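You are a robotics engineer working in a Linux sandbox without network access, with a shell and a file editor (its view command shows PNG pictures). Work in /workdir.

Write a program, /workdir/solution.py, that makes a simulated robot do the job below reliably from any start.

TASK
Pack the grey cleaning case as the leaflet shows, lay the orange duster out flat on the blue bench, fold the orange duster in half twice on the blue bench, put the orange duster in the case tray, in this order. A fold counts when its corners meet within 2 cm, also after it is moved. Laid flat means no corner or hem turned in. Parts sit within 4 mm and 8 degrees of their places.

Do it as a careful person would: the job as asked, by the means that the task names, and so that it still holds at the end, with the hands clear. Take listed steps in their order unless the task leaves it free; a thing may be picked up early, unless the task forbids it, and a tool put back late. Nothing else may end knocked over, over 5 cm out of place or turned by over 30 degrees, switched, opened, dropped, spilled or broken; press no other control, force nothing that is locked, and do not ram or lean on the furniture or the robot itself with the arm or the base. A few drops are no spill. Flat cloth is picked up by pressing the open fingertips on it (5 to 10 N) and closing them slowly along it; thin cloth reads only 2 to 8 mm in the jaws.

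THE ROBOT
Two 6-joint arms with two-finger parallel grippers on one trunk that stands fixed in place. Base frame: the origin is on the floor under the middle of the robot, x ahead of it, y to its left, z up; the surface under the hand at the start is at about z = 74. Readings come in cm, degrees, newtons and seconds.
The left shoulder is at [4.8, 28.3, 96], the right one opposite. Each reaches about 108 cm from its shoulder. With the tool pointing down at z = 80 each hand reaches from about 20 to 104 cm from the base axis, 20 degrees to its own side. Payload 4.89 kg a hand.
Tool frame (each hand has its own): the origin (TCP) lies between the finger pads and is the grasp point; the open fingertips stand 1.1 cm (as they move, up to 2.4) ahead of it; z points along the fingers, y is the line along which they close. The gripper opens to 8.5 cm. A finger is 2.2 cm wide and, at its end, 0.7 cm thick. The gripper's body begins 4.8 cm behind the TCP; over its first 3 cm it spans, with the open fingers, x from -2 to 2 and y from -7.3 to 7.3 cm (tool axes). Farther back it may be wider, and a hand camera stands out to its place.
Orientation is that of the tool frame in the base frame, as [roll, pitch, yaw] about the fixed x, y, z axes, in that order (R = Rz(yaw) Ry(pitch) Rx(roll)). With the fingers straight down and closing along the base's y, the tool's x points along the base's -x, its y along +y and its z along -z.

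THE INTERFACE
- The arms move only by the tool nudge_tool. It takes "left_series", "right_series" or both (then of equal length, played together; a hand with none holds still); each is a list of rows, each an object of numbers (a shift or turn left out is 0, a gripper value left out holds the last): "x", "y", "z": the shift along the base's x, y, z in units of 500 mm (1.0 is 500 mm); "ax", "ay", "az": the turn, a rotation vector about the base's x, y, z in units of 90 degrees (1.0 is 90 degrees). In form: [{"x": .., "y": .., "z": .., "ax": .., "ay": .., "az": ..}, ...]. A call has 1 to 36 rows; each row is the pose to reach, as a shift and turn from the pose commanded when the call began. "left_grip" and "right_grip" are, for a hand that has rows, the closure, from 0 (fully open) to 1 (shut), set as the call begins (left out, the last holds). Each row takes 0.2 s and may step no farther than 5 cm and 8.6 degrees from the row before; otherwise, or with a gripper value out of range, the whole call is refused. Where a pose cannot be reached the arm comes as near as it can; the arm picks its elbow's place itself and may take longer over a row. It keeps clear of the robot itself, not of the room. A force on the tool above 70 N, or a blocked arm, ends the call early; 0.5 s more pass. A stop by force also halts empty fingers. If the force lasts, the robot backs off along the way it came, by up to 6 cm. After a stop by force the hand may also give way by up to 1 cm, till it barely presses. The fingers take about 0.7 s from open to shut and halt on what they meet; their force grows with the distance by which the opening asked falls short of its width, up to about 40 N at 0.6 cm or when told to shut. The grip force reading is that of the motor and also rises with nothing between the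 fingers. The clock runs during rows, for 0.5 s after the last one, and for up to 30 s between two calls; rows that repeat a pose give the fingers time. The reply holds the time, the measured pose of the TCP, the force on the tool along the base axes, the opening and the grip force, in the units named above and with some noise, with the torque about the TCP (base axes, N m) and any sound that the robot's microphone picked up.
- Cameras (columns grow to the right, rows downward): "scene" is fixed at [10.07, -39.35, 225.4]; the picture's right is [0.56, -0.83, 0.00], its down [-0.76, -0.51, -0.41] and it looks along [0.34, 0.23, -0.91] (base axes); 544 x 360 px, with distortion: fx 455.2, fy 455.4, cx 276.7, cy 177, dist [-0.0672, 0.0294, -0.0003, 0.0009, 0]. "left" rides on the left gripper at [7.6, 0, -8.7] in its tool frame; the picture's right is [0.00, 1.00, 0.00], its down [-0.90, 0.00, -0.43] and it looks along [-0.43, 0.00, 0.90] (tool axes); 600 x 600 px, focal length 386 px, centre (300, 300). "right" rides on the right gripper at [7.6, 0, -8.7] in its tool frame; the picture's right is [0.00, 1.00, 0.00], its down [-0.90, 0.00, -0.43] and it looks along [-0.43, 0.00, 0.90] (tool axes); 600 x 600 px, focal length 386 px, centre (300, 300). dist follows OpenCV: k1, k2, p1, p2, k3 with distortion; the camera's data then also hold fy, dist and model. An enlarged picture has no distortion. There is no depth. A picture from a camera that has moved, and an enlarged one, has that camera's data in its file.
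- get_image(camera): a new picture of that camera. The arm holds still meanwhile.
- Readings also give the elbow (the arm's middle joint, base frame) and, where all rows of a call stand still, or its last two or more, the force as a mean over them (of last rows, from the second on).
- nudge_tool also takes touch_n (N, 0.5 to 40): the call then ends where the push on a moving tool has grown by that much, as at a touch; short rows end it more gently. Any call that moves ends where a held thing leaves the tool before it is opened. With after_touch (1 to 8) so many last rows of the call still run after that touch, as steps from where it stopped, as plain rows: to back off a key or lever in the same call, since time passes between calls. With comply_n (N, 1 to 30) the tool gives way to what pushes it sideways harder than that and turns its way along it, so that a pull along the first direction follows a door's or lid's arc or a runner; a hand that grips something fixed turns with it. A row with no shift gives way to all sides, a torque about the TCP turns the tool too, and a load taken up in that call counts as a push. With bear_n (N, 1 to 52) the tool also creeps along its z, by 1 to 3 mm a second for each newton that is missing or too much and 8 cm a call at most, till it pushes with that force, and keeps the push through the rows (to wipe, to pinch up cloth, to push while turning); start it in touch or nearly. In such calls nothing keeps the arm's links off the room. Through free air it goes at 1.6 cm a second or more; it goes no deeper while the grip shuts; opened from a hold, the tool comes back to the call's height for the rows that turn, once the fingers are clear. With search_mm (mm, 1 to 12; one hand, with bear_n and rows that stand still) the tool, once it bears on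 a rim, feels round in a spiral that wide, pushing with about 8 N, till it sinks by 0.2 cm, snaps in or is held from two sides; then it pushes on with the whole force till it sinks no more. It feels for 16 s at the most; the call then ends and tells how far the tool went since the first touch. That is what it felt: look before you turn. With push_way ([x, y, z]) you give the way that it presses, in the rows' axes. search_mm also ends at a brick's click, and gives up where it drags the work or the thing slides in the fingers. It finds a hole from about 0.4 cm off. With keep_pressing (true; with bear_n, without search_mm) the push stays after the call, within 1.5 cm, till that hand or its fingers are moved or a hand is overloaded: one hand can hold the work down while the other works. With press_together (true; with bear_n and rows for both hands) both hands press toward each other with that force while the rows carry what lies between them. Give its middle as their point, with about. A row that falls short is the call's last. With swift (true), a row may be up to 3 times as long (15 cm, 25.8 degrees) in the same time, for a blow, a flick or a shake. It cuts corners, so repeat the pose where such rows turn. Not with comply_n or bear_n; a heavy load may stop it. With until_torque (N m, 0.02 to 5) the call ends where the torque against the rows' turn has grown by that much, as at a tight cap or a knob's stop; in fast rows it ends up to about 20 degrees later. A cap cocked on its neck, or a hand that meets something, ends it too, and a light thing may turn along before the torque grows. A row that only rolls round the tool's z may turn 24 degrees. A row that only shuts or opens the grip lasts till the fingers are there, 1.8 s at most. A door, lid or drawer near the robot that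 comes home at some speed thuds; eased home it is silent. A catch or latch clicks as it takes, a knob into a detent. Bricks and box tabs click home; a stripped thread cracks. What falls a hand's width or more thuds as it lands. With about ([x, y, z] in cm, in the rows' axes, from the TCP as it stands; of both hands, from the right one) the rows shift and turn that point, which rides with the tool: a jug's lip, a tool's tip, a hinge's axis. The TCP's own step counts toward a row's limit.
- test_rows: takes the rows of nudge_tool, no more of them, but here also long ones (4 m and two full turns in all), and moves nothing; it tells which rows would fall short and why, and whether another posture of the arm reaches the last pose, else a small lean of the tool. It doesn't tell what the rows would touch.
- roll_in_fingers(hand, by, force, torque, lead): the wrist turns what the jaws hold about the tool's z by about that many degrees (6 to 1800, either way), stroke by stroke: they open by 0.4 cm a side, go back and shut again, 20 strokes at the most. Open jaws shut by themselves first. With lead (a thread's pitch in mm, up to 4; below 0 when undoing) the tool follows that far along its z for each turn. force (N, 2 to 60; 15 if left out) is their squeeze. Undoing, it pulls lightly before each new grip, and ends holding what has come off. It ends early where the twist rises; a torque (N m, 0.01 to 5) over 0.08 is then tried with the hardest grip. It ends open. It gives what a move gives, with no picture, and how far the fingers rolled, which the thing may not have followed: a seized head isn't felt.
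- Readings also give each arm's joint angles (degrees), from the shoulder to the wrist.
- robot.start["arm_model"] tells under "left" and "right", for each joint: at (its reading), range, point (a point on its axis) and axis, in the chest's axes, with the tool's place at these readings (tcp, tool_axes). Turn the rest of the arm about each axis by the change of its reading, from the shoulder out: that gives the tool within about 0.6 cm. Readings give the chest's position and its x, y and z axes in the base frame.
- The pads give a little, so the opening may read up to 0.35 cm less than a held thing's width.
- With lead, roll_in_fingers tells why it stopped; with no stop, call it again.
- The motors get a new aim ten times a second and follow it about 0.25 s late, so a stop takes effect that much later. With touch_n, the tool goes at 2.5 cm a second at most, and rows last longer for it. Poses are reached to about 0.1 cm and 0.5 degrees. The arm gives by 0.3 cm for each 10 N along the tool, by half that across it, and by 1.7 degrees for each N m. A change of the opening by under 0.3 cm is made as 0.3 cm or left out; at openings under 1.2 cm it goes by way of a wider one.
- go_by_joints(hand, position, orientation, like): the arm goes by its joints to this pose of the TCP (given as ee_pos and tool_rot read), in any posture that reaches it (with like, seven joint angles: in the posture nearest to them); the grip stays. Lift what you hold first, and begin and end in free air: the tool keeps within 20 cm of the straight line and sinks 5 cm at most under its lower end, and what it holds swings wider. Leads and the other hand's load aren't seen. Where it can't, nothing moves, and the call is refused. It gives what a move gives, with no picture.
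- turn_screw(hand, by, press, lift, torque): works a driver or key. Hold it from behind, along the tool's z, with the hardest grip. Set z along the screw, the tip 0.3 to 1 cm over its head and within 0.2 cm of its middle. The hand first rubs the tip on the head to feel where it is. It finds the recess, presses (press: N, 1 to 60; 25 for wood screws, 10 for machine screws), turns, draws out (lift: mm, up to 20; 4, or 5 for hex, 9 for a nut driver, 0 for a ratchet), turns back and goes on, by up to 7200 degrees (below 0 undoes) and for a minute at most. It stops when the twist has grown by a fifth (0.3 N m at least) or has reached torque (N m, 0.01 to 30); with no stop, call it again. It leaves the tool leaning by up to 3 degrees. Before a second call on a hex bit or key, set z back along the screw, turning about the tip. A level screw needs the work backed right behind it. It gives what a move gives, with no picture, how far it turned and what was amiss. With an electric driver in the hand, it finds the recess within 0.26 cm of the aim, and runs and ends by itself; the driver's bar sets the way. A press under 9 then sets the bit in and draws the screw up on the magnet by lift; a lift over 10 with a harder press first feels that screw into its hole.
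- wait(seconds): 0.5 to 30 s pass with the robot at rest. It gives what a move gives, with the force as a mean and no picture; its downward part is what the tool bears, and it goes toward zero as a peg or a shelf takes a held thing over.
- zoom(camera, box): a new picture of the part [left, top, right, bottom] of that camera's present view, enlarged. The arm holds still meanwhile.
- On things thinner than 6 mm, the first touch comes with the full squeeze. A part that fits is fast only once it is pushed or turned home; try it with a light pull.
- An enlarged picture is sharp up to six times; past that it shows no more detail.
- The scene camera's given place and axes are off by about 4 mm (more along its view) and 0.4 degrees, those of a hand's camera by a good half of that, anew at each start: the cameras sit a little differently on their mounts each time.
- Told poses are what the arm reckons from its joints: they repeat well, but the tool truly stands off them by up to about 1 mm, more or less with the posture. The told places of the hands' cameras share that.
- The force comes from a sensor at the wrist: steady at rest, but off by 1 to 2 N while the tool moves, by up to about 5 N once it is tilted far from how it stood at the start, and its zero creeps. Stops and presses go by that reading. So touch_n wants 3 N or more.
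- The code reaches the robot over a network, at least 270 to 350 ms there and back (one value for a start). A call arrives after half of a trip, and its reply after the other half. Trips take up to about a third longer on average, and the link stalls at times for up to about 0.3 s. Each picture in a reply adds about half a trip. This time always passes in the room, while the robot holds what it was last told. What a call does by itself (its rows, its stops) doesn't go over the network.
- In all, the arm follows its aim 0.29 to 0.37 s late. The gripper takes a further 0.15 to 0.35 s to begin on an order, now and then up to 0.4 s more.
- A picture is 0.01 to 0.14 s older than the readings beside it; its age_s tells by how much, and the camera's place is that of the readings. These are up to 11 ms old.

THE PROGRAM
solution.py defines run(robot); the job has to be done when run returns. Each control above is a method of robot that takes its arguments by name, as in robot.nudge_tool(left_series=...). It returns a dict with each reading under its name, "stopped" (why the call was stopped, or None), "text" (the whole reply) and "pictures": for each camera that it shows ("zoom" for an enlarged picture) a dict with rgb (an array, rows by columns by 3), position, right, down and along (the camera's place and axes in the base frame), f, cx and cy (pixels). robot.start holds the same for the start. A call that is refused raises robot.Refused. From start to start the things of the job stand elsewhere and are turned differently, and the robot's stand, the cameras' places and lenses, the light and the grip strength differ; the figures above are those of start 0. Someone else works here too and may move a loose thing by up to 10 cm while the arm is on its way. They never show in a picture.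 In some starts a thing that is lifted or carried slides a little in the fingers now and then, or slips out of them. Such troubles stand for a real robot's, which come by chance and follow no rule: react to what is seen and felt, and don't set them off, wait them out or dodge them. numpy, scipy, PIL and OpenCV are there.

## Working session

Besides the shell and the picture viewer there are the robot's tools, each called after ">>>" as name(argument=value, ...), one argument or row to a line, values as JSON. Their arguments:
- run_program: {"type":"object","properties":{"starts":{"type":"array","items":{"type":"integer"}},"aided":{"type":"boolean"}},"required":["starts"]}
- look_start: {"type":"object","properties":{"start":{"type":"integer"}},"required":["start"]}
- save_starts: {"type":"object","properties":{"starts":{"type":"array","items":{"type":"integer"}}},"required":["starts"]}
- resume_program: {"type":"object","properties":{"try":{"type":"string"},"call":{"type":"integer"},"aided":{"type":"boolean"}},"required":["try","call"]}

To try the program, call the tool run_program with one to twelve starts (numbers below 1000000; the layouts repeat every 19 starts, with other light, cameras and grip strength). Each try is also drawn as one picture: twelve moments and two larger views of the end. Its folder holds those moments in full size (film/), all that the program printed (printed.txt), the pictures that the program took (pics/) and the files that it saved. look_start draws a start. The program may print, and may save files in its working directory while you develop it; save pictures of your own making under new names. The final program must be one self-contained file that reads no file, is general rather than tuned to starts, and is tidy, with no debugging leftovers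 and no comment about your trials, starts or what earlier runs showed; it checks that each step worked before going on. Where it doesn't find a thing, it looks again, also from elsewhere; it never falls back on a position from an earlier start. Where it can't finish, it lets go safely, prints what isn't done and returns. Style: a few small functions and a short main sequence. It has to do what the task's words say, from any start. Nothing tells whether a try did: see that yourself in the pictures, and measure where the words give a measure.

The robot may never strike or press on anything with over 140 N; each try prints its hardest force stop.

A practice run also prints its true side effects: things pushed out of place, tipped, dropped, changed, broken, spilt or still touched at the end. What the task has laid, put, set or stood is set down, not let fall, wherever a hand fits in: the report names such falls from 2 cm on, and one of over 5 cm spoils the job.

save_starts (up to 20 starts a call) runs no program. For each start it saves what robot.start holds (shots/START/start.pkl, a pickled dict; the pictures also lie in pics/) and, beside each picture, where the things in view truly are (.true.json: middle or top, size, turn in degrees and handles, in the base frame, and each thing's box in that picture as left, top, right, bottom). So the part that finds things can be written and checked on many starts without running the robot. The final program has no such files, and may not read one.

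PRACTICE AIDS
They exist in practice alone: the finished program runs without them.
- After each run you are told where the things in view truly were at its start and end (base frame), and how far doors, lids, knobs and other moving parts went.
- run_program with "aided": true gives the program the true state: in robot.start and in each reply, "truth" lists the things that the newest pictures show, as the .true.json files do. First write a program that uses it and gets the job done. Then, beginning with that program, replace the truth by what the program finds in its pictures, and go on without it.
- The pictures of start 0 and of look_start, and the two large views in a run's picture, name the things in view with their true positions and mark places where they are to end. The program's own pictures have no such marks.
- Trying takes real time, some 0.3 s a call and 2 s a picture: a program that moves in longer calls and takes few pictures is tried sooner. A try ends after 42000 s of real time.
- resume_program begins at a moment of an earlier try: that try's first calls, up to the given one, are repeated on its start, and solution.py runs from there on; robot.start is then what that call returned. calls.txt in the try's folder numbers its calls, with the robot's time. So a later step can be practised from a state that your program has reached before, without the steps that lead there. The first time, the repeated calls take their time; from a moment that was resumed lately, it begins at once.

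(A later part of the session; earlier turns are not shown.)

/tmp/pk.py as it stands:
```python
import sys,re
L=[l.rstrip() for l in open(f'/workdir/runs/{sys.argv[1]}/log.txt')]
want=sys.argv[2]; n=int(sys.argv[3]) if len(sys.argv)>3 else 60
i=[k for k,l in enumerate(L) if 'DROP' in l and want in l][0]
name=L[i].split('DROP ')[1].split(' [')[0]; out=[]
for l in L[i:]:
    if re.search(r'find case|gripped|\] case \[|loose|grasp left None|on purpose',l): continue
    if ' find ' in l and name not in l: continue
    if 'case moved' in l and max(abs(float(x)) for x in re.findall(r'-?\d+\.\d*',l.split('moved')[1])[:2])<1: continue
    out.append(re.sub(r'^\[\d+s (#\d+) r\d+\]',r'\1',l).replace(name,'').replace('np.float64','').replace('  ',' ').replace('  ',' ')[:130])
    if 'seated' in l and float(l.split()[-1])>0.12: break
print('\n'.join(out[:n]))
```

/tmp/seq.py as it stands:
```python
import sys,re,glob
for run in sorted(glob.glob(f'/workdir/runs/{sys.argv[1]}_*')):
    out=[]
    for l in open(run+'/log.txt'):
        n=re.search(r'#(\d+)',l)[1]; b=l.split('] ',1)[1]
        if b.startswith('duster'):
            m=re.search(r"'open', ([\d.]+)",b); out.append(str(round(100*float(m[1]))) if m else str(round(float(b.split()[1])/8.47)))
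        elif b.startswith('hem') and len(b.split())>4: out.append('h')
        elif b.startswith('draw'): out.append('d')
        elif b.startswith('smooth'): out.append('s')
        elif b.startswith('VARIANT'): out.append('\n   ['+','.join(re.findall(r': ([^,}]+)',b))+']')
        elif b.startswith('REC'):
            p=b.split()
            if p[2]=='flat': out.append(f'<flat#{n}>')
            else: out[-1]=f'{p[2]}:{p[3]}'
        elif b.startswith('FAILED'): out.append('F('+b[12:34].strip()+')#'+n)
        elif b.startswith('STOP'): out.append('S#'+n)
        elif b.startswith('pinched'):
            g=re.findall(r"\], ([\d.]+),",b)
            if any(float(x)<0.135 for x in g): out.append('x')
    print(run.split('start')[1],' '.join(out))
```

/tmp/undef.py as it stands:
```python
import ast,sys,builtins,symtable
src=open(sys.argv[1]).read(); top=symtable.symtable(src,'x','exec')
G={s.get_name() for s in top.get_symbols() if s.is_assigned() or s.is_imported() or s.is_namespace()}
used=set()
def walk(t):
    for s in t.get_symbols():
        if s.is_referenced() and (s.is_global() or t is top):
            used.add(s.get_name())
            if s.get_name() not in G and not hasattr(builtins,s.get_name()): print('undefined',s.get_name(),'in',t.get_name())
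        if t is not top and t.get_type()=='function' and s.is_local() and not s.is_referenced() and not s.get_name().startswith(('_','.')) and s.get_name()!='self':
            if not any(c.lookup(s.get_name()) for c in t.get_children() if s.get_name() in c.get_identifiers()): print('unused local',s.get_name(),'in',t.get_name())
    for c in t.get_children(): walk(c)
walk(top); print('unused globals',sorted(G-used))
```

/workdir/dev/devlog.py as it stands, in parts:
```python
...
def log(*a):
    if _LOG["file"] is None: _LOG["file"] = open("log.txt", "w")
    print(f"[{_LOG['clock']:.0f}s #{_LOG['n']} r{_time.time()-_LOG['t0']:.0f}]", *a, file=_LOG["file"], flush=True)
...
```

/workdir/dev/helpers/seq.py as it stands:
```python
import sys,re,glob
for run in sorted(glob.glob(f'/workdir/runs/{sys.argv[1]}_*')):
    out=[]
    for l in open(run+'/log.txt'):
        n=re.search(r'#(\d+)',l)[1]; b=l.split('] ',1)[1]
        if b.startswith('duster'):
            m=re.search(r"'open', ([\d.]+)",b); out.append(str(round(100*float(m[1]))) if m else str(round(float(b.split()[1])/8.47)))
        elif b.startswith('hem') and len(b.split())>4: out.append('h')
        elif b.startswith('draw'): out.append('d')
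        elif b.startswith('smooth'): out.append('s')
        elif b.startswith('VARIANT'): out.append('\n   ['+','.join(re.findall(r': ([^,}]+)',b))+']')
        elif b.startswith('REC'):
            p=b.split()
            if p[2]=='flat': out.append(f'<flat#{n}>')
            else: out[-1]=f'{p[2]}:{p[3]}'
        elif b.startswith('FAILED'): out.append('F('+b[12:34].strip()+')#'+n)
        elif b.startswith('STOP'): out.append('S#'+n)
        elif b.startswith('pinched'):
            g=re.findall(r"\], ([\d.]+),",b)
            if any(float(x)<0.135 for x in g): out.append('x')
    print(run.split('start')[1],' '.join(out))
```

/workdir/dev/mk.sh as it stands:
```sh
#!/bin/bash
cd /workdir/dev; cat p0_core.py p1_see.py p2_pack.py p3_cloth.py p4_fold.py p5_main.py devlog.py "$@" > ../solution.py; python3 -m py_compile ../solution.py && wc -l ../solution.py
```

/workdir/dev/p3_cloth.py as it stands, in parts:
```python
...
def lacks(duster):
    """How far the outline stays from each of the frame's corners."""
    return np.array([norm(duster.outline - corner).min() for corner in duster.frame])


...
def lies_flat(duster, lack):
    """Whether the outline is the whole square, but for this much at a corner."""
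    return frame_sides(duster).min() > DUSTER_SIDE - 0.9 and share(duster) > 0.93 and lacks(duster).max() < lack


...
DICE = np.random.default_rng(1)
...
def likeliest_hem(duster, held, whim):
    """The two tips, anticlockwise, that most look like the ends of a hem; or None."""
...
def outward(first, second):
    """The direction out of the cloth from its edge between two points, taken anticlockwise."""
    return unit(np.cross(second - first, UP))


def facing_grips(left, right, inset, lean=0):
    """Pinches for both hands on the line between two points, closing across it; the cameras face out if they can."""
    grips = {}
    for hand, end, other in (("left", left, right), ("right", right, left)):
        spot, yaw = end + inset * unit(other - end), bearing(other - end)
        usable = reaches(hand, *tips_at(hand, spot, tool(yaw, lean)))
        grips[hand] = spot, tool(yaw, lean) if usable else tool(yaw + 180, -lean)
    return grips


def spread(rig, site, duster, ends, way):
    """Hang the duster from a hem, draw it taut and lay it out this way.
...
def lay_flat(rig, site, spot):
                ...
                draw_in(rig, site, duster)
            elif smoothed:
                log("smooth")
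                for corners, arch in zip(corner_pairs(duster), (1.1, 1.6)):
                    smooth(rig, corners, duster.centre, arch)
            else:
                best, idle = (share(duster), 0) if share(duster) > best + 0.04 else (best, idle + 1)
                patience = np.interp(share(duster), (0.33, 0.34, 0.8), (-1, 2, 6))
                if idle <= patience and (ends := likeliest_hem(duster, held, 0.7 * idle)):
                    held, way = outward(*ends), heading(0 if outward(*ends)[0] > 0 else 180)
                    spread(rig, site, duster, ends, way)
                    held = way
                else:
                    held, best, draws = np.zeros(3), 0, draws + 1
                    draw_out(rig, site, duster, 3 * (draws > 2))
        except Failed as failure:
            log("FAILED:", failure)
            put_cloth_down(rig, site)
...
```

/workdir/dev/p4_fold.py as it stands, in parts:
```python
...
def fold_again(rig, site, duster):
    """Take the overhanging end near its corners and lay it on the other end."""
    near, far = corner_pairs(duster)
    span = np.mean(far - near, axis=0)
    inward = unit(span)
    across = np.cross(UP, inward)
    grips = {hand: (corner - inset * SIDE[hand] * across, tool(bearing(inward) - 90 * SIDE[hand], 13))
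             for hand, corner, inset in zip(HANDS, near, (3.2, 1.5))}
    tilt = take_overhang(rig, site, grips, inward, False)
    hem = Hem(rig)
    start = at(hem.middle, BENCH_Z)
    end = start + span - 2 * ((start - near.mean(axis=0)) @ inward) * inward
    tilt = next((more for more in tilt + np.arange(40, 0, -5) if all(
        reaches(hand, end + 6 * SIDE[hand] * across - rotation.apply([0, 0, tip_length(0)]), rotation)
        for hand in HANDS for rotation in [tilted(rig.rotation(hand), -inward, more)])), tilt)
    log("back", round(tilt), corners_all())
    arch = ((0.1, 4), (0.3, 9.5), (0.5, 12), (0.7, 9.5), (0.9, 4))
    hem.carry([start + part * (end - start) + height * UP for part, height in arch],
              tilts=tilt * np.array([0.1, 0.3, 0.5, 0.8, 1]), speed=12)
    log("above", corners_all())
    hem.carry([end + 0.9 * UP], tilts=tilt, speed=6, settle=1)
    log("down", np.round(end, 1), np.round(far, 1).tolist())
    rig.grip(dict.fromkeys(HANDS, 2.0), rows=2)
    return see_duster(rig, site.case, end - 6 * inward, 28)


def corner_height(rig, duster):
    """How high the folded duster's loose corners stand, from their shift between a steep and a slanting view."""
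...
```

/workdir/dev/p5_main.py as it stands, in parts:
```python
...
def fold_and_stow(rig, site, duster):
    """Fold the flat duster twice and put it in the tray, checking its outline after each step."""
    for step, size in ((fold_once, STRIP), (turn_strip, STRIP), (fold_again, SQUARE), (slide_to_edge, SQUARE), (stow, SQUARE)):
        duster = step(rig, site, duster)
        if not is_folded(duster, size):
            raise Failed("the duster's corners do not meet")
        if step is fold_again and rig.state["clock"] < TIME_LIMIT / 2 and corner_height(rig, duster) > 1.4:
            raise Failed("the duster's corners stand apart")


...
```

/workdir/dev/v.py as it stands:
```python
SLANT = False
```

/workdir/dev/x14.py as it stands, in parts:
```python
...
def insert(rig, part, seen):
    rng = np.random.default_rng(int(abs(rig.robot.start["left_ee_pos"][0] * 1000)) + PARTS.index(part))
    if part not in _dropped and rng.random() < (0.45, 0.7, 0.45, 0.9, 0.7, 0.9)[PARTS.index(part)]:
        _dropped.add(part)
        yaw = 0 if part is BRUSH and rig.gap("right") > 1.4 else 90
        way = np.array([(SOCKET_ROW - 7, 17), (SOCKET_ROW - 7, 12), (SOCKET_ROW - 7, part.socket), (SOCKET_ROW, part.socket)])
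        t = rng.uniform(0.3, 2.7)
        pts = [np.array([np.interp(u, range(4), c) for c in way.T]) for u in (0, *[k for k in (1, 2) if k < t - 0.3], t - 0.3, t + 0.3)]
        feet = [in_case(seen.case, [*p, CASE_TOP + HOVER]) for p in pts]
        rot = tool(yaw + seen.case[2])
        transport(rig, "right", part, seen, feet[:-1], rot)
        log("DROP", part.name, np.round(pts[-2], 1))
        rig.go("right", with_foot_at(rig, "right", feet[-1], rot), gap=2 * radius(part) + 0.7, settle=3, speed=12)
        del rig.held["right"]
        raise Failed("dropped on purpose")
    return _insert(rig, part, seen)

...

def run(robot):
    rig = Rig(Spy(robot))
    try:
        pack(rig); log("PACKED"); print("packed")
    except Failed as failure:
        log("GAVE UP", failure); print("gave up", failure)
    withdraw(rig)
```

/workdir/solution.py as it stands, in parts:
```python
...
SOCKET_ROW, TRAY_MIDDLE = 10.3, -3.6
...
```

```bash
cd /workdir/dev; python3 - <<'E'
def edit(name,pairs):
    s=open(name).read()
    for a,b in pairs:
        assert s.count(a)==1,(a,s.count(a))
        s=s.replace(a,b)
    open(name,'w').write(s)
edit('p3_cloth.py',[
('''def facing_grips(''','''def tucked_hem(duster):
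    """The ends of the hem that has the turned-in corner and faces the robot most."""
    corners = np.roll(duster.frame, 1 - np.argmax(lacks(duster)), axis=0)
    log("hem tucked", lacks(duster).round(1), corners[1].round(1), 0, 0)
    return min((corners[:2], corners[1:3]), key=lambda ends: outward(*ends)[0])


def facing_grips('''),
('''                if idle <= patience and (ends := likeliest_hem(duster, held, 0.7 * idle)):
''','''                if idle <= patience and held[0] < 0 and lies_flat(duster, 5) and DICE.random() < 0.8:
                    spread(rig, site, duster, tucked_hem(duster), held)
                elif idle <= patience and (ends := likeliest_hem(duster, held, 0.7 * idle)):
'''),
])
edit('p4_fold.py',[('end = start + span - 2 * ((start - near.mean(axis=0)) @ inward) * inward','end = start + span - (2 * (start - near.mean(axis=0)) @ inward + 0.25) * inward')])
edit('p5_main.py',[('corner_height(rig, duster) > 1.4','corner_height(rig, duster) > 1.3')])
E
grep -h " SQ " /workdir/runs/078_start{89,93,94,96,88,99}/log.txt | cut -d' ' -f2,5-16 | sed 's/\[\[.*//' | head -70
```

```text
#237 False 0.979 [29.4 29.5] [0.8 0.9 0.4 0.3] 
#254 True 0.979 [29.5 29.2] [1.1 0.6 0.2 0.4] 
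#388 False 0.912 [28.5 29.4] [0.4 0.5 1.5 1.5] 
#396 False 0.913 [28.5 29.5] [0.4 0.5 1.5 1.6] 
#421 False 0.983 [29.6 29.2] [0.3 0.5 2.7 0.2] 
#438 True 0.983 [29.2 29.3] [0.2 0.4 2.2 0.4] 
#453 False 0.885 [29.7 27.6] [2.4 0.6 2.2 0.6] 
#477 False 0.998 [29.5 29.4] [0.2 1.3 0.4 0.8] 
#494 True 0.986 [29.  29.4] [0.5 0.6 0.5 0.3] 
#732 False 0.929 [29.6 28.8] [3.4 0.3 2.6 0.3] 
#757 False 0.981 [29.3 29.7] [3.3 0.3 1.2 0.3] 
#782 False 0.984 [29.5 29.6] [0.3 1.6 0.3 3.4] 
#824 False 0.981 [29.6 29.1] [0.4 0.9 0.2 3.3] 
#847 False 0.986 [29.3 29.6] [0.3 1.1 0.4 3.3] 
#873 False 0.984 [29.4 29.4] [0.4 0.6 0.2 3. ] 
#891 True 0.976 [28.9 29.7] [0.3 0.7 0.3 3.3] 
#917 False 0.986 [29.6 29.3] [0.3 0.5 0.2 3.2] 
#936 True 0.978 [29.1 29.5] [0.2 0.6 0.2 3.1] 
#1015 False 0.981 [29.9 29.1] [0.2 1.1 0.4 2.7] 
#1033 True 0.985 [29.6 29.2] [1.7 0.2 1.  0.3] 
#1060 False 0.996 [29.5 29.5] [0.2 0.8 0.2 1.9] 
#1078 True 0.985 [29.1 29.5] [0.8 0.3 1.8 0.1] 
#1105 False 0.998 [29.3 29.6] [1.9 0.3 0.5 0.3] 
#1124 True 0.985 [29.4 29. ] [1.7 0.3 0.4 0.6] 
#1166 False 0.994 [29.5 29.4] [0.6 1.  0.3 2.3] 
#1184 True 0.979 [29.4 29.2] [1.2 0.5 0.2 2. ] 
#1211 False 1.0 [29.8 29.3] [0.5 0.4 0.2 2.2] 
#1229 True 0.992 [29.4 29.4] [0.4 0.6 0.2 2. ] 
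#1272 False 0.992 [29.2 29.7] [0.6 0.5 0.2 2. ] 
#1290 True 0.993 [29.4 29.4] [0.4 0.4 0.2 1.9] 
#1345 False 0.989 [29.3 29.5] [0.5 1.9 0.4 0.9] 
#1363 True 0.994 [29.5 29.3] [0.4 1.1 0.2 0.9] 
#364 False 0.986 [29.5 29.3] [0.4 0.5 2.2 0.6] 
#380 True 0.972 [29.2 29.5] [0.3 0.4 2.1 1.1] 
#418 False 1.002 [29.6 29.3] [0.4 1.3 0.4 0.7] 
#434 True 1.0 [29.3 29.5] [0.5 0.6 0.4 0.5] 
#297 False 0.887 [28.4 28.9] [4.2 0.8 0.3 1.4] 
#321 False 0.986 [29.3 29.5] [1.  0.7 0.5 0.5] 
#337 True 0.99 [29.3 29.2] [1.1 0.4 0.4 0.4] 
#418 False 0.919 [28.4 29.3] [0.5 0.5 2.  4. ] 
#442 False 0.998 [29.4 29.8] [1.5 0.5 0.6 1. ] 
#458 True 0.994 [29.6 29.2] [1.  0.2 0.7 0.4] 
#708 False 0.958 [29.3 29.5] [2.4 1.4 0.6 1.3] 
#726 True 0.95 [29.4 28.8] [1.8 0.6 0.6 0.9] 
#771 False 0.994 [29.4 29.4] [0.5 0.7 0.3 1.3] 
#789 True 0.989 [29.5 29.2] [0.7 0.6 0.4 1.1] 
#188 False 0.922 [28.3 29.6] [0.2 1.9 3.  0.7] 
#209 False 0.999 [29.7 29.4] [0.5 0.7 2.1 0.7] 
#225 True 0.992 [29.2 29.5] [0.2 0.3 1.9 0.8] 
#268 False 0.993 [29.5 29.3] [0.4 0.6 2.  0.6] 
#284 True 0.987 [29.2 29.4] [0.4 0.4 1.9 1. ] 
#328 False 0.998 [29.6 29.3] [0.5 0.7 0.5 0.8] 
#344 True 0.987 [29.1 29.5] [0.8 0.4 0.9 0.6] 
#163 False 0.918 [29.3 28.4] [0.4 1.4 0.6 3. ] 
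#186 False 0.999 [29.4 29.6] [0.5 1.4 0.4 0.6] 
#202 True 0.997 [29.5 29.1] [0.4 1.1 0.2 0.6] 
#287 False 0.901 [27.7 29.2] [0.4 0.7 1.3 1.6] 
#324 False 1.001 [29.3 29.6] [0.4 0.5 0.7 0.5] 
#342 True 0.994 [29.5 29.2] [1.1 0.5 0.4 0.4] 
```

```bash
cd /workdir/dev; python3 - <<'E'
s=open('x14.py').read()
s=s[:s.index('def run(robot):')]
s=s.replace("way = np.array([(SOCKET_ROW - 7, 17), (SOCKET_ROW - 7, 12), (SOCKET_ROW - 7, part.socket), (SOCKET_ROW, part.socket)])","way = np.array([(SOCKET_ROW - 12, 17), (SOCKET_ROW - 12, 12), (SOCKET_ROW - 8, part.socket), (SOCKET_ROW, part.socket)])").replace("rng.uniform(0.3, 2.7)","rng.uniform(0.7, 2.7)")
open('x15.py','w').write(s)
E
./mk.sh x15.py wrap.py v.py; python3 /tmp/undef.py ../solution.py | grep -v "unused local"; cd /workdir; timeout 400 python3 /tmp/oc.py 078_start92 073_start59 080_start9 080_start6 | cut -c1-210
```

```text
1839 ../solution.py
unused globals ['BOTTLE', 'CAN', 'JAR', 'TUBE', 'VIAL', 'cloth_truth', 'corners_from', 'fold_truth', 'resumed']
073_59 #96  brush true [ 54.  -22.1  75. ] survey [-0.4 -0.   0.2] [-0.5 -0.8  0. ] 1.1s | insp 0.54 [-0.3  0.2  0.2] [-0.5 -0.8  0. ] loose 0.55 [-0.3  0.2 -0.1] [(-123.0, 8.5), (57.0, 8.5)]
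078_92 #120  brush true [ 58.1 -21.1  76.4] survey [-0.4  0.1  0.6] [0.  0.9 0.3] 1.3s | insp 0.46 [0.7 0.  0.6] [0.  0.9 0.3] loose 0.51 [ 0.7  0.  -0.3] [None, None]
078_92 #132  brush true [ 58.1 -21.1  76.4] survey [-0.4  0.1  0.6] [0.  0.9 0.3] 1.7s
078_92 #135  brush true [ 58.1 -21.1  76.4] survey [ 0.1 -0.   0.6] [0.1 0.9 0.3] 2.0s | insp 0.49 [-0.4 -0.3  0.5] [0.2 0.9 0.3] loose 0.53 [-0.4  0.   0.2] [None, None]
078_92 #147  brush true [ 58.1 -21.2  76.4] survey [-0.2  0.2  0.6] [0.  0.9 0.3] 1.6s
080_6 #109 sh jar true [ 72.  -33.2  77.2] survey [ 0.1  0.1 -0. ] [0. 0. 1.] 1.6s | insp 0.48 [ 0.1  0.1 -0. ] [0. 0. 1.] loose 0.48 [ 0.1  0.1 -0. ] [None, (0, 0)]
080_6 #124 sh jar true [ 72.  -33.2  77.2] survey None 1.7s
080_6 #127 sh jar true [ 72.  -33.2  77.2] survey [ 0.2  0.  -0. ] [0. 0. 1.] 1.5s | insp 0.47 [ 0.1  0.  -0. ] [0. 0. 1.] loose 0.48 [ 0.1  0.  -0. ] [None, (0, 0)]
080_6 #142 sh jar true [ 72.  -33.2  77.2] survey None 1.7s
```

>>> run_program(
  starts=[12,13,14,15,16,17,18,21,23,25,28,30],
  aided=true,
)

```text
start 12: the program ran to its end; ended at 1095 s after 454 calls; force stops 0; side effects: none; picture: runs/081_start12/film.png
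truly, at the start (base frame, cm): contact cleaner can middle [47.6, 28.6, 80.2], turned -111.0 degrees; swab tube middle [51.7, -6.5, 78.4], turned -96.0 degrees; polish jar middle [45.8, 35.6, 76.7], turned -15.0 degrees; dusting brush middle [54.3, 17.9, 74.8], turned -72.0 degrees; spirit bottle middle [45.6, 21.8, 78.1], turned -71.0 degrees; dial oil vial middle [47.2, -2.9, 77.9], turned -64.0 degrees; orange duster middle [66.0, 17.6, 76.0], its own corners [[61.3, 14.6, 74.1], [70.3, 9.9, 74.1], [62.1, 13.2, 79.9], [66.9, 32.0, 74.2]], 22% lying open; blue bench top [74.8, -8.5, 74.0], turned -90.0 degrees; case tray top [54.7, -39.0, 74.4], turned -90.0 degrees; grey cleaning case middle [58.3, -39.0, 75.8], turned -90.0 degrees
truly, at the end (base frame, cm): contact cleaner can middle [68.5, -29.3, 80.8], turned -57.0 degrees; swab tube middle [68.6, -33.9, 79.0], turned -89.0 degrees; polish jar middle [68.7, -38.1, 77.4], turned 103.0 degrees; dusting brush middle [68.6, -42.1, 80.7], turned -90.0 degrees; spirit bottle middle [68.7, -45.8, 78.7], turned -70.0 degrees; dial oil vial middle [68.7, -49.5, 78.5], turned -101.0 degrees; orange duster middle [54.0, -37.3, 74.8], its own corners [[47.3, -30.4, 75.2], [47.2, -30.2, 74.8], [47.0, -30.2, 74.7], [47.0, -30.4, 74.5]], 26% lying open; blue bench top [74.8, -8.5, 74.0], turned -90.0 degrees; case tray top [54.7, -38.9, 74.4], turned -90.0 degrees; grey cleaning case middle [58.3, -38.9, 75.8], turned -90.0 degrees
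Done: the case is packed and the folded duster lies in its tray.

start 13: the program ran to its end; ended at 1110 s after 453 calls; force stops 0; side effects: none; picture: runs/081_start13/film.png
truly, at the start (base frame, cm): contact cleaner can middle [58.9, 35.0, 80.2], turned 18.0 degrees; swab tube middle [56.2, 27.0, 78.4], turned 159.0 degrees; polish jar middle [45.7, 19.7, 76.7], turned -148.0 degrees; dusting brush middle [51.7, 16.0, 74.8], turned -84.0 degrees; spirit bottle middle [56.1, -7.3, 78.1], turned 90.0 degrees; dial oil vial middle [57.7, 18.1, 77.9], turned -113.0 degrees; orange duster middle [73.0, 18.7, 75.9], its own corners [[67.6, 18.4, 74.1], [73.0, 9.3, 74.1], [84.5, 14.0, 74.1], [77.0, 29.7, 74.1]], 29% lying open; blue bench top [74.8, -8.5, 74.0], turned -90.0 degrees; case tray top [54.7, -39.0, 74.4], turned -90.0 degrees; grey cleaning case middle [58.3, -39.0, 75.8], turned -90.0 degrees
truly, at the end (base frame, cm): contact cleaner can middle [68.7, -29.4, 80.8], turned -12.0 degrees; swab tube middle [68.7, -34.0, 79.0], turned -81.0 degrees; polish jar middle [68.6, -38.3, 77.4], turned -60.0 degrees; dusting brush middle [68.6, -42.3, 80.7], turned -90.0 degrees; spirit bottle middle [68.7, -46.0, 78.7], turned 57.0 degrees; dial oil vial middle [68.6, -49.7, 78.5], turned -115.0 degrees; orange duster middle [53.5, -37.3, 74.8], its own corners [[46.9, -30.1, 75.0], [47.2, -29.7, 75.0], [47.2, -30.1, 75.8], [47.1, -30.2, 74.5]], 26% lying open; blue bench top [74.8, -8.5, 74.0], turned -90.0 degrees; case tray top [54.7, -39.1, 74.4], turned -90.0 degrees; grey cleaning case middle [58.3, -39.1, 75.8], turned -90.0 degrees; leaflet middle [92.5, -40.6, 87.3], turned -78.0 degrees
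Done: the case is packed and the folded duster lies in its tray.

start 14: the program ran to its end; ended at 1242 s after 522 calls; force stops 0; side effects: none; picture: runs/081_start14/film.png
truly, at the start (base frame, cm): contact cleaner can middle [49.3, 48.2, 80.2], turned -158.0 degrees; swab tube middle [67.3, 49.8, 78.4], turned -167.0 degrees; polish jar middle [62.4, 11.7, 76.7], turned -97.0 degrees; dusting brush middle [52.0, 28.0, 74.8], turned -68.0 degrees; spirit bottle middle [52.0, 39.6, 78.1], turned 96.0 degrees; dial oil vial middle [50.6, 10.1, 77.9], turned -62.0 degrees; orange duster middle [72.6, 30.1, 76.0], its own corners [[68.3, 30.0, 74.1], [73.7, 21.3, 74.1], [67.2, 27.1, 75.9], [76.0, 45.6, 74.7]], 21% lying open; blue bench top [79.8, 1.5, 74.0], turned -90.0 degrees; case tray top [59.7, -29.0, 74.4], turned -90.0 degrees; grey cleaning case middle [63.3, -29.0, 75.8], turned -90.0 degrees
truly, at the end (base frame, cm): contact cleaner can middle [73.1, -19.4, 80.8], turned 77.0 degrees; swab tube middle [73.2, -24.2, 79.0], turned -172.0 degrees; polish jar middle [73.0, -28.5, 77.4], turned -147.0 degrees; dusting brush middle [72.9, -32.5, 80.7], turned -92.0 degrees; spirit bottle middle [72.7, -36.0, 78.7], turned -76.0 degrees; dial oil vial middle [72.7, -39.7, 78.5], turned -10.0 degrees; orange duster middle [58.3, -26.7, 74.8], its own corners [[51.3, -19.4, 74.8], [51.5, -19.8, 75.0], [51.6, -19.8, 75.2], [51.5, -19.6, 74.5]], 26% lying open; blue bench top [79.8, 1.5, 74.0], turned -90.0 degrees; case tray top [59.1, -28.8, 74.4], turned -91.0 degrees; grey cleaning case middle [62.7, -28.9, 75.8], turned -91.0 degrees
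Done: the case is packed and the folded duster lies in its tray.

start 15: the program ran to its end; ended at 1430 s after 601 calls; force stops 0; side effects: none; picture: runs/081_start15/film.png
truly, at the start (base frame, cm): contact cleaner can middle [67.4, -4.0, 80.2], turned 37.0 degrees; swab tube middle [68.7, 8.8, 78.4], turned 114.0 degrees; polish jar middle [58.1, 38.5, 76.7], turned 47.0 degrees; dusting brush middle [56.8, 18.7, 74.8], turned -98.0 degrees; spirit bottle middle [69.2, 31.4, 78.1], turned -158.0 degrees; dial oil vial middle [67.0, 13.5, 77.9], turned -61.0 degrees; orange duster middle [81.1, 23.1, 75.9], its own corners [[77.1, 23.9, 74.1], [84.1, 16.5, 74.1], [77.0, 20.4, 79.8], [84.5, 35.8, 74.5]], 23% lying open; blue bench top [84.8, -8.5, 74.0], turned -90.0 degrees; case tray top [64.7, -39.0, 74.4], turned -90.0 degrees; grey cleaning case middle [68.3, -39.0, 75.8], turned -90.0 degrees
truly, at the end (base frame, cm): contact cleaner can middle [78.4, -29.5, 80.8], turned 76.0 degrees; swab tube middle [78.1, -34.3, 79.0], turned -60.0 degrees; polish jar middle [78.0, -38.6, 77.4], turned 166.0 degrees; dusting brush middle [78.0, -42.4, 80.7], turned -93.0 degrees; spirit bottle middle [77.5, -46.1, 78.7], turned 152.0 degrees; dial oil vial middle [77.3, -49.7, 78.5], turned -61.0 degrees; orange duster middle [63.0, -37.1, 74.8], its own corners [[56.5, -29.5, 74.7], [56.9, -29.5, 75.0], [57.0, -29.7, 75.8], [56.4, -29.9, 74.5]], 26% lying open; blue bench top [84.8, -8.5, 74.0], turned -90.0 degrees; case tray top [63.9, -38.5, 74.4], turned -93.0 degrees; grey cleaning case middle [67.5, -38.7, 75.8], turned -93.0 degrees
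Done: the case is packed and the folded duster lies in its tray.

start 16: the program ran to its end; ended at 4077 s after 1621 calls; force stops 0; side effects: none; picture: runs/081_start16/film.png
truly, at the start (base frame, cm): contact cleaner can middle [47.0, 17.6, 80.2], turned -126.0 degrees; swab tube middle [42.4, 31.3, 78.4], turned -38.0 degrees; polish jar middle [47.7, 49.7, 76.7], turned 61.0 degrees; dusting brush middle [37.3, 23.2, 74.8], turned -93.0 degrees; spirit bottle middle [54.5, 20.9, 78.1], turned -146.0 degrees; dial oil vial middle [48.5, 11.4, 77.9], turned -106.0 degrees; orange duster middle [64.5, 37.4, 76.0], its own corners [[60.5, 36.3, 74.1], [66.4, 30.5, 74.1], [59.4, 32.9, 77.5], [70.7, 48.1, 74.1]], 21% lying open; blue bench top [69.8, 1.5, 74.0], turned -90.0 degrees; case tray top [49.7, -29.0, 74.4], turned -90.0 degrees; grey cleaning case middle [53.3, -29.0, 75.8], turned -90.0 degrees; leaflet middle [82.8, -28.5, 87.3], turned -92.0 degrees
truly, at the end (base frame, cm): contact cleaner can middle [63.6, -19.9, 80.8], turned -14.0 degrees; swab tube middle [63.4, -24.4, 79.0], turned 35.0 degrees; polish jar middle [63.4, -28.8, 77.4], turned -124.0 degrees; dusting brush middle [63.3, -32.8, 80.7], turned -91.0 degrees; spirit bottle middle [63.3, -36.3, 78.7], turned -147.0 degrees; dial oil vial middle [63.2, -40.0, 78.5], turned -95.0 degrees; orange duster middle [48.7, -27.0, 74.8], its own corners [[42.0, -20.1, 75.1], [41.5, -20.3, 75.0], [41.4, -20.5, 75.2], [42.3, -20.6, 74.5]], 27% lying open; blue bench top [69.8, 1.5, 74.0], turned -90.0 degrees; case tray top [49.6, -29.2, 74.4], turned -91.0 degrees; grey cleaning case middle [53.2, -29.2, 75.8], turned -91.0 degrees; leaflet middle [82.8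, -28.5, 87.3], turned -92.0 degrees
Done: the case is packed and the folded duster lies in its tray.

start 17: the program ran to its end; ended at 1142 s after 477 calls; force stops 0; side effects: none; picture: runs/081_start17/film.png
truly, at the start (base frame, cm): contact cleaner can middle [51.4, 42.6, 80.2], turned 162.0 degrees; swab tube middle [37.9, 1.3, 78.4], turned -147.0 degrees; polish jar middle [46.6, 19.4, 76.7], turned -84.0 degrees; dusting brush middle [54.4, 27.5, 74.8], turned -80.0 degrees; spirit bottle middle [44.6, 4.9, 78.1], turned 101.0 degrees; dial oil vial middle [54.9, 9.5, 77.9], turned -126.0 degrees; orange duster middle [67.5, 29.3, 76.2], its own corners [[62.0, 29.3, 74.1], [65.4, 18.4, 74.7], [67.1, 25.5, 83.3], [72.6, 41.9, 74.4]], 25% lying open; blue bench top [69.8, -3.5, 74.0], turned -90.0 degrees; case tray top [49.7, -34.0, 74.4], turned -90.0 degrees; grey cleaning case middle [53.3, -34.0, 75.8], turned -90.0 degrees; leaflet middle [89.5, -29.0, 87.3], turned -79.0 degrees
truly, at the end (base frame, cm): contact cleaner can middle [62.3, -16.5, 80.8], turned 176.0 degrees; swab tube middle [62.9, -21.0, 79.0], turned -110.0 degrees; polish jar middle [63.4, -25.4, 77.4], turned -79.0 degrees; dusting brush middle [63.8, -29.2, 80.7], turned -83.0 degrees; spirit bottle middle [64.3, -32.8, 78.7], turned 108.0 degrees; dial oil vial middle [64.7, -36.4, 78.5], turned -59.0 degrees; orange duster middle [48.5, -26.1, 74.8], its own corners [[41.8, -19.3, 74.5], [41.2, -20.3, 75.4], [41.2, -19.2, 75.3], [41.7, -19.2, 75.1]], 27% lying open; blue bench top [69.8, -3.5, 74.0], turned -90.0 degrees; case tray top [49.6, -27.7, 74.4], turned -83.0 degrees; grey cleaning case middle [53.2, -27.2, 75.8], turned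 -83.0 degrees
Done: the case is packed and the folded duster lies in its tray.

start 18: the program ran to its end; ended at 1188 s after 513 calls; force stops 0; side effects: none; picture: runs/081_start18/film.png
truly, at the start (base frame, cm): contact cleaner can middle [43.2, 17.2, 80.2], turned 118.0 degrees; swab tube middle [55.5, -3.7, 78.4], turned 75.0 degrees; polish jar middle [41.9, 35.9, 76.7], turned -101.0 degrees; dusting brush middle [50.9, 19.4, 74.8], turned -103.0 degrees; spirit bottle middle [57.9, 43.1, 78.1], turned -32.0 degrees; dial oil vial middle [37.3, 9.4, 77.9], turned -91.0 degrees; orange duster middle [63.3, 24.7, 75.8], its own corners [[58.3, 23.8, 74.1], [63.0, 14.6, 74.1], [57.4, 20.9, 77.7], [69.8, 35.4, 74.2]], 22% lying open; blue bench top [69.8, -8.5, 74.0], turned -90.0 degrees; case tray top [49.7, -39.0, 74.4], turned -90.0 degrees; grey cleaning case middle [53.3, -39.0, 75.8], turned -90.0 degrees; leaflet middle [84.7, -38.5, 87.3], turned -87.0 degrees
truly, at the end (base frame, cm): contact cleaner can middle [63.6, -29.4, 80.8], turned 10.0 degrees; swab tube middle [63.7, -33.9, 79.0], turned 75.0 degrees; polish jar middle [63.7, -38.3, 77.4], turned 5.0 degrees; dusting brush middle [63.7, -42.4, 80.7], turned -90.0 degrees; spirit bottle middle [63.7, -46.0, 78.7], turned -7.0 degrees; dial oil vial middle [56.5, -48.5, 76.7], turned -141.0 degrees; orange duster middle [63.3, 24.7, 75.8], its own corners [[58.3, 23.8, 74.1], [63.0, 14.6, 74.1], [57.4, 20.9, 77.7], [69.8, 35.4, 74.2]], 22% lying open; blue bench top [69.8, -8.5, 74.0], turned -90.0 degrees; case tray top [49.7, -39.0, 74.4], turned -90.0 degrees; grey cleaning case middle [53.3, -39.0, 75.8], turned -90.0 degrees
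Not done: the dial oil vial is not packed.

start 21: the program ran to its end; ended at 1110 s after 454 calls; force stops 0; side effects: none; picture: runs/081_start21/film.png
truly, at the start (base frame, cm): contact cleaner can middle [41.8, 33.7, 80.2], turned -60.0 degrees; swab tube middle [52.1, 53.0, 78.4], turned 15.0 degrees; polish jar middle [61.9, 11.4, 76.7], turned 29.0 degrees; dusting brush middle [47.6, 27.3, 74.8], turned -87.0 degrees; spirit bottle middle [54.4, 41.4, 78.1], turned -16.0 degrees; dial oil vial middle [40.9, 16.1, 77.9], turned -107.0 degrees; orange duster middle [67.4, 33.2, 76.5], its own corners [[62.6, 30.2, 74.1], [68.0, 20.8, 74.1], [62.4, 31.6, 79.4], [72.1, 44.1, 74.1]], 20% lying open; blue bench top [69.8, 1.5, 74.0], turned -90.0 degrees; case tray top [49.7, -29.0, 74.4], turned -90.0 degrees; grey cleaning case middle [53.3, -29.0, 75.8], turned -90.0 degrees; leaflet middle [85.0, -32.8, 87.3], turned -89.0 degrees
truly, at the end (base frame, cm): contact cleaner can middle [63.4, -19.6, 80.8], turned 25.0 degrees; swab tube middle [63.1, -24.2, 79.0], turned 6.0 degrees; polish jar middle [62.6, -28.5, 77.3], turned 71.0 degrees; dusting brush middle [62.2, -32.6, 80.7], turned -95.0 degrees; spirit bottle middle [61.9, -36.2, 78.7], turned -21.0 degrees; dial oil vial middle [61.5, -39.8, 78.5], turned -105.0 degrees; orange duster middle [48.1, -26.2, 74.8], its own corners [[41.6, -19.1, 74.8], [41.6, -18.7, 75.1], [41.5, -18.7, 75.3], [41.9, -19.3, 74.5]], 26% lying open; blue bench top [69.8, 1.5, 74.0], turned -90.0 degrees; case tray top [48.7, -28.0, 74.4], turned -95.0 degrees; grey cleaning case middle [52.3, -28.4, 75.8], turned -95.0 degrees; leaflet middle [85.0, -32.8, 87.3], turned -89.0 degrees
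Done: the case is packed and the folded duster lies in its tray.

start 23: the program ran to its end; ended at 1417 s after 627 calls; force stops 3, the hardest at 70 N; side effects: none; picture: runs/081_start23/film.png
truly, at the start (base frame, cm): contact cleaner can middle [41.2, 48.8, 80.2], turned 16.0 degrees; swab tube middle [57.1, 14.3, 78.4], turned 71.0 degrees; polish jar middle [53.2, 8.3, 76.7], turned 114.0 degrees; dusting brush middle [52.2, 35.9, 74.8], turned -76.0 degrees; spirit bottle middle [44.1, 38.8, 78.1], turned 20.0 degrees; dial oil vial middle [54.1, 27.3, 77.9], turned -90.0 degrees; orange duster middle [65.6, 38.1, 76.1], its own corners [[61.2, 39.3, 74.1], [64.4, 28.3, 74.1], [59.3, 35.7, 76.6], [73.4, 48.2, 74.5]], 20% lying open; blue bench top [69.8, 1.5, 74.0], turned -90.0 degrees; case tray top [49.7, -29.0, 74.4], turned -90.0 degrees; leaflet middle [79.4, -28.3, 87.3], turned -91.0 degrees; grey cleaning case middle [53.3, -29.0, 75.8], turned -90.0 degrees
truly, at the end (base frame, cm): contact cleaner can middle [63.6, -19.3, 80.8], turned 32.0 degrees; swab tube middle [63.6, -23.9, 79.0], turned 163.0 degrees; polish jar middle [63.7, -28.3, 77.4], turned -147.0 degrees; dusting brush middle [63.6, -32.2, 80.7], turned -90.0 degrees; spirit bottle middle [63.7, -36.0, 78.7], turned 167.0 degrees; dial oil vial middle [55.4, -38.0, 75.2], turned -90.0 degrees; orange duster middle [65.6, 38.1, 76.1], its own corners [[61.2, 39.3, 74.1], [64.4, 28.3, 74.1], [59.3, 35.7, 76.6], [73.4, 48.2, 74.5]], 20% lying open; blue bench top [69.8, 1.5, 74.0], turned -90.0 degrees; case tray top [49.7, -29.0, 74.4], turned -90.0 degrees; grey cleaning case middle [53.3, -29.0, 75.8], turned -90.0 degrees
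Not done: the dial oil vial is not packed.

start 25: the program ran to its end; ended at 1459 s after 598 calls; force stops 0; side effects: none; picture: runs/081_start25/film.png
truly, at the start (base frame, cm): contact cleaner can middle [70.4, 41.8, 80.2], turned 47.0 degrees; swab tube middle [66.6, 11.9, 78.4], turned 165.0 degrees; polish jar middle [56.5, 39.6, 76.7], turned -58.0 degrees; dusting brush middle [69.3, 27.7, 74.8], turned -85.0 degrees; spirit bottle middle [58.3, 20.2, 78.1], turned -130.0 degrees; dial oil vial middle [63.1, 1.7, 77.9], turned -122.0 degrees; orange duster middle [79.5, 34.2, 76.2], its own corners [[73.8, 33.9, 74.1], [78.8, 23.9, 74.1], [74.2, 30.8, 76.8], [86.4, 45.2, 74.1]], 23% lying open; blue bench top [84.8, -3.5, 74.0], turned -90.0 degrees; case tray top [64.7, -34.0, 74.4], turned -90.0 degrees; grey cleaning case middle [68.3, -34.0, 75.8], turned -90.0 degrees
truly, at the end (base frame, cm): contact cleaner can middle [78.7, -24.5, 80.8], turned 147.0 degrees; swab tube middle [78.6, -29.0, 79.0], turned -56.0 degrees; polish jar middle [78.7, -33.3, 77.4], turned 59.0 degrees; dusting brush middle [78.6, -37.4, 80.7], turned -90.0 degrees; spirit bottle middle [78.7, -41.0, 78.7], turned 57.0 degrees; dial oil vial middle [78.7, -44.6, 78.5], turned 20.0 degrees; orange duster middle [63.2, -32.2, 74.8], its own corners [[57.0, -24.6, 74.5], [57.1, -25.4, 75.0], [56.6, -24.8, 75.2], [56.7, -25.6, 75.7]], 27% lying open; blue bench top [84.8, -3.5, 74.0], turned -90.0 degrees; case tray top [64.7, -34.0, 74.4], turned -90.0 degrees; grey cleaning case middle [68.3, -34.0, 75.8], turned -90.0 degrees; leaflet middle [99.9, -34.1, 87.3], turned -96.0 degrees
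Done: the case is packed and the folded duster lies in its tray.

start 28: the program ran to its end; ended at 2006 s after 792 calls; force stops 0; side effects: none; picture: runs/081_start28/film.png
truly, at the start (base frame, cm): contact cleaner can middle [37.2, 42.9, 80.2], turned -151.0 degrees; swab tube middle [47.3, 30.1, 78.4], turned 97.0 degrees; polish jar middle [48.7, -7.9, 76.7], turned -124.0 degrees; dusting brush middle [36.9, 19.3, 74.8], turned -76.0 degrees; spirit bottle middle [40.2, 3.6, 78.1], turned 159.0 degrees; dial oil vial middle [36.3, -4.8, 77.9], turned -75.0 degrees; orange duster middle [63.4, 23.4, 75.8], its own corners [[58.1, 24.2, 74.1], [58.5, 13.0, 74.3], [62.9, 25.0, 76.2], [71.5, 34.2, 74.2]], 26% lying open; blue bench top [64.8, -8.5, 74.0], turned -90.0 degrees; case tray top [44.7, -39.0, 74.4], turned -90.0 degrees; grey cleaning case middle [48.3, -39.0, 75.8], turned -90.0 degrees; leaflet middle [79.0, -42.1, 87.3], turned -78.0 degrees
truly, at the end (base frame, cm): contact cleaner can middle [57.7, -30.9, 80.8], turned -151.0 degrees; swab tube middle [57.3, -35.3, 79.0], turned 60.0 degrees; polish jar middle [57.0, -39.8, 77.4], turned -128.0 degrees; dusting brush middle [56.6, -43.6, 80.7], turned 85.0 degrees; spirit bottle middle [56.4, -47.2, 78.7], turned -16.0 degrees; dial oil vial middle [56.0, -51.0, 78.5], turned -80.0 degrees; orange duster middle [42.3, -37.2, 74.8], its own corners [[36.1, -29.6, 74.5], [36.0, -29.8, 74.6], [35.8, -29.7, 74.8], [35.6, -30.8, 75.5]], 26% lying open; blue bench top [64.8, -8.5, 74.0], turned -90.0 degrees; case tray top [43.0, -39.3, 74.4], turned -95.0 degrees; grey cleaning case middle [46.6, -39.6, 75.8], turned -95.0 degrees; leaflet middle [79.0,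 -42.1, 87.3], turned -78.0 degrees
Done: the case is packed and the folded duster lies in its tray.

start 30: the program ran to its end; ended at 4092 s after 1590 calls; force stops 0; side effects: none; picture: runs/081_start30/film.png
truly, at the start (base frame, cm): contact cleaner can middle [53.3, 28.5, 80.2], turned 115.0 degrees; swab tube middle [57.6, -3.9, 78.4], turned -156.0 degrees; polish jar middle [53.9, 8.9, 76.7], turned 18.0 degrees; dusting brush middle [62.6, 19.9, 74.8], turned -67.0 degrees; spirit bottle middle [69.9, 38.0, 78.1], turned 137.0 degrees; dial oil vial middle [56.1, -8.8, 77.9], turned -98.0 degrees; orange duster middle [75.5, 21.9, 76.3], its own corners [[70.4, 20.7, 74.1], [76.4, 11.8, 74.1], [75.9, 14.3, 79.2], [80.3, 35.0, 74.1]], 22% lying open; blue bench top [79.8, -13.5, 74.0], turned -90.0 degrees; case tray top [59.7, -44.0, 74.4], turned -90.0 degrees; grey cleaning case middle [63.3, -44.0, 75.8], turned -90.0 degrees
truly, at the end (base frame, cm): contact cleaner can middle [73.3, -33.3, 80.8], turned 78.0 degrees; swab tube middle [73.2, -37.9, 79.0], turned -156.0 degrees; polish jar middle [73.2, -42.2, 77.4], turned 43.0 degrees; dusting brush middle [73.0, -46.2, 80.7], turned -90.0 degrees; spirit bottle middle [73.0, -49.8, 78.7], turned -174.0 degrees; dial oil vial middle [73.0, -53.5, 78.5], turned -106.0 degrees; orange duster middle [58.0, -40.7, 74.8], its own corners [[51.1, -33.7, 74.5], [51.4, -33.6, 74.6], [51.3, -33.8, 75.7], [51.6, -35.2, 76.3]], 25% lying open; blue bench top [79.8, -13.5, 74.0], turned -90.0 degrees; case tray top [59.2, -42.8, 74.4], turned -91.0 degrees; grey cleaning case middle [62.8, -42.8, 75.8], turned -91.0 degrees; leaflet middle [94.9, -38.8, 87.3], turned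 -78.0 degrees
Done: the case is packed and the folded duster lies in its tray.
```

```bash
cd /workdir; python3 /tmp/pk.py 081_start18 vial 12; echo; python3 /tmp/pk.py 081_start23 vial 200 | grep -v "^#[0-9]* find" | awk 'NR<=26'; echo; grep "case moved\|DROP\|STOP" runs/081_start17/log.txt | cut -c1-90 | head -12; python3 /tmp/seq.py 081 | sed 's/F(dropped on purpose)#[0-9]*//g; s/F([^)]*purpose[^)]*)#[0-9]* //g; s/F(ped on purpose[^)]*)#[0-9]* //g' | grep "\[\]" | cut -c1-700
```

```text
#200 DROP [ 5. -10.6]
#209 find 0.50 [ 56.6 -49.5 75.2 1. 0.2 0. ]
#214 find 0.53 [ 55.1 -49.8 75.2 -1. -0.1 0. ]
#214 INSPECT err [-2. -0.4 -1.7] local [ 3.7 -10.4 2.9] [-1. -0.1 0. ]
#216 drag [-0.01 0.31 0.87] [-0.1 1. -0. ] 0.75
#218 drag [-0.08 0.68 0.88] [-0.1 1. -0. ] 0.4
#225 find 0.50 [ 54.9 -49.8 75.2 -1. -0.1 0. ]
#230 find 0.53 [ 55.1 -49.8 75.2 -1. -0.1 0. ]
#230 INSPECT err [-1.9 -0.4 -1.5] local [ 3.6 -10.4 2.8] [-1. -0.1 0. ]
#232 drag [0.03 0.35 0.88] [-0.1 1. -0. ] 0.75
#234 drag [-0.02 0.67 0.88] [-0.1 1. -0. ] 0.4
#241 find 0.53 [ 56.6 -49.5 75.2 1. 0.2 0. ]

#291 DROP [ 3.1 -10.6]
#305 INSPECT err [ 0. 0.4 -3. ] local [ 3.6 -10.6 4.3] [-0.9 -0.5 0. ]
#307 drag [ 0.6 -0.65 6.15] [-0.5 0.9 -0. ] 1.75
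#308 STOP stopped in row 7 (right hand): the force on the tool passed its limit at 70 N (the readings are from after the stop)
#309 drag [ 0.07 -0.23 6.13] [-0.5 0.9 -0. ] 1.4
#321 INSPECT err [-0.3 0.2 -3. ] local [ 3.6 -10.6 4.3] [-0.9 -0.4 0. ]
#322 STOP stopped in row 14 (right hand): the force on the tool passed its limit at 70 N (the readings are from after the stop)
#323 drag [ 0.12 -0.13 6.13] [-0.4 0.9 -0. ] 1.25
#324 STOP stopped in row 7 (right hand): the force on the tool passed its limit at 70 N (the readings are from after the stop)
#325 drag [0.05 0.21 6.15] [-0.4 0.9 -0. ] 0.9
#337 INSPECT err [ 0.1 0.4 -3. ] local [ 3.6 -10.6 4.3] [-0.9 -0.5 0. ]
#339 drag [ 0.67 -0.55 6.18] [-0.5 0.9 -0. ] 1.75
#341 drag [ 0.49 -0.36 6.18] [-0.5 0.9 -0. ] 1.4
#353 INSPECT err [-0.9 -0.1 -3. ] local [ 3.6 -10.6 4.3] [-1. -0. 0.]
#355 drag [ 0.47 -0.28 6.16] [-0. 1. -0.] 1.25
#357 drag [-0.05 0.24 0.01] [-0. 1. -0.] 0.9
#371 INSPECT err [-0.2 -0.2 0. ] local [ 2. -10.5 1.2] [ 1. -0.1 0. ]
#373 drag [-0.01 -0.14 -0.01] [ 0.1 1. -0. ] 1.25
#387 INSPECT err [-3.6 -0.7 3.1] local [ 2.1 -9.1 1.2] [0. 0. 1.]
#387 grasp right (90, 0)
#391 FAILED: the right hand missed the 8.53 0.0
#404 INSPECT err [-3.5 -0.5 3.1] local [ 2.1 -9.1 1.2] [0. 0. 1.]
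#404 grasp right (90, 0)
#408 FAILED: the right hand missed the 8.53 0.0
#421 INSPECT err [-3.5 -0.7 3.1] local [ 2.1 -9.1 1.2] [0. 0. 1.]
#421 grasp right (90, 0)

[61s #27 r67] case moved [ 0.3 -0.2 -0. ]
[102s #46 r112] case moved [ 0.3 -0.2 -0. ]
[145s #67 r162] case moved [ 0.2 -0.2  0.1]
[173s #79 r191] DROP polish jar [-1.4 11.2]
[184s #85 r203] case moved [ 0.2 -0.2  0.1]
[230s #105 r251] case moved [ 0.2 -0.2  0.1]
[312s #133 r347] case moved [ 0.2  0.  -2. ]
[362s #153 r401] DROP dusting brush [ 5.  -3.3]
[374s #159 r413] case moved [ 0.2  0.  -2. ]
[421s #179 r467] case moved [0.2 6.  8. ]
[487s #209 r542] case moved [ 0.3 -0.2  1. ]
[531s #230 r587] case moved [ 0.4 -0.1 -0.9]
   [] 22 d 36 h 51 h 86 h 79 100 s 99 <flat#377> one:0.5 turned:0.5 two:0.9 slid:1.2 tray:0.8
   [] 29 d 34 d 54 h 54 h d 37 h 57 h 79 h 87 h 78 99 s 100 <flat#378> one:1.1 turned:1.2 two:1.1 slid:1.2 tray:1.3
   [] 21 d 45 h 80 h 78 100 s 100 <flat#447> one:0.8 turned:1.2 two:0.9 slid:1.2 tray:0.7
   [] 23 d 33 d 39 h 84 h 82 100 s 99 <flat#523> one:0.8 turned:0.8 two:1.4 slid:1.7 tray:1.4
   [] 21 d 38 h x x x F(fingers did not pick u)#414 40 h 74 h 80 99 s 99 <flat#471> one:0.9 turned:0.9 two:1.4 F(duster's corners stand)#519 
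   [] 26 d x 31 d 44 h x x 72 h 87 h 81 98 s 98 <flat#621> one:0.4 turned:0.6 two:1.2 F(duster's corners stand)#669 
   [] 27 d 77 h 82 99 s 99 <flat#723> one:1.1 turned:1.2 S#757 F(hands do not get to th)#757 
   [] 52 51 h 47 h 46 h 44 d 43 h 52 h 87 h 76 98 s 97 <flat#895> one:1.4 turned:2.2 two:2.2 F(duster's corners stand)#943 
   [] 27 d 50 h 43 h 38 h 51 h 46 d 34 d 46 h 37 h 49 h 71 h 85 h 77 96 h 80 99 s 99 h 80 97 s 98 <flat#1195> one:2.1 turned:3.1 two:2.2 F(duster's corners stand)#1241 
   [] 27 d x 26 d 46 h 86 h 80 99 s 98 <flat#1323> one:1.1 turned:2.1 two:2.1 F(duster's corners stand)#1371 
   [] 27 d 36 h 41 h 63 h 94 s 98 <flat#1442> one:2.3! F(duster's corners do no)#1459 
   [] 43 h 65 h 88 h 86 h 80 98 s 98 <flat#1546> one:1.4 turned:1.4 two:1.0 slid:1.2 tray:1.1
   [] 25 d 30 d 37 h 35 d 38 h 53 h 76 h 80 99 s 99 <flat#399> one:1.1 turned:1.1 two:1.3 slid:1.6 tray:1.5
   [] 20 d 49 h 85 h 83 100 s 98 <flat#369> one:0.4 turned:0.4 two:1.0 slid:1.2 tray:1.1
   [] 23 d 37 h x 43 h 40 h x 94 h 80 98 h 82 99 s 100 <flat#521> one:1.3 turned:1.4 two:1.6 slid:1.7 tray:1.6
   [] 26 d 41 h 48 h 62 h 93 h 77 100 s 100 h 84 100 s 99 h 82 99 s 99 <flat#590> one:0.7 turned:0.8 two:1.3 F(duster's corners stand)#642 
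   [] 25 d 53 h 84 h 81 98 s 100 <flat#715> one:1.1 turned:1.0 two:1.4 slid:1.9 tray:1.6
   [] 22 d 31 d 41 h 50 h 64 h 79 h 87 h 81 100 s 100 <flat#440> one:0.6 turned:0.7 two:1.9 F(duster's corners stand)#488 
   [] 26 d 29 d x 49 h 49 h 44 h 71 h 82 98 s 98 h 83 99 s 100 <flat#636> one:0.6 turned:0.8 two:1.5 F(duster's corners stand)#684 
   [] 26 d 41 h 48 h 79 h 66 73 h 84 h 80 100 s 98 <flat#806> one:0.7 turned:1.5 two:2.3 F(duster's corners stand)#854 
   [] 26 d 26 d 33 d 44 h 62 h 81 h 84 h 75 98 s 99 <flat#978> one:0.9 turned:0.9 two:1.5 F(duster's corners stand)#1027 
   [] 25 d 44 h 68 h 92 h 86 h 91 h 74 98 s 98 h 92 h 77 98 s 98 <flat#1194> one:1.3 turned:1.3 two:1.6 F(duster's corners stand)#1245 
   [] 26 d 45 h 59 h 55 h 44 h 38 d 39 h x 68 h 62 h x 87 h 76 87 h 85 h 81 95 h 82 100 s 97 h 85 100 s 100 <flat#1520> one:0.9 turned:1.1 two:2.3 slid:2.8 tray:2.4
```

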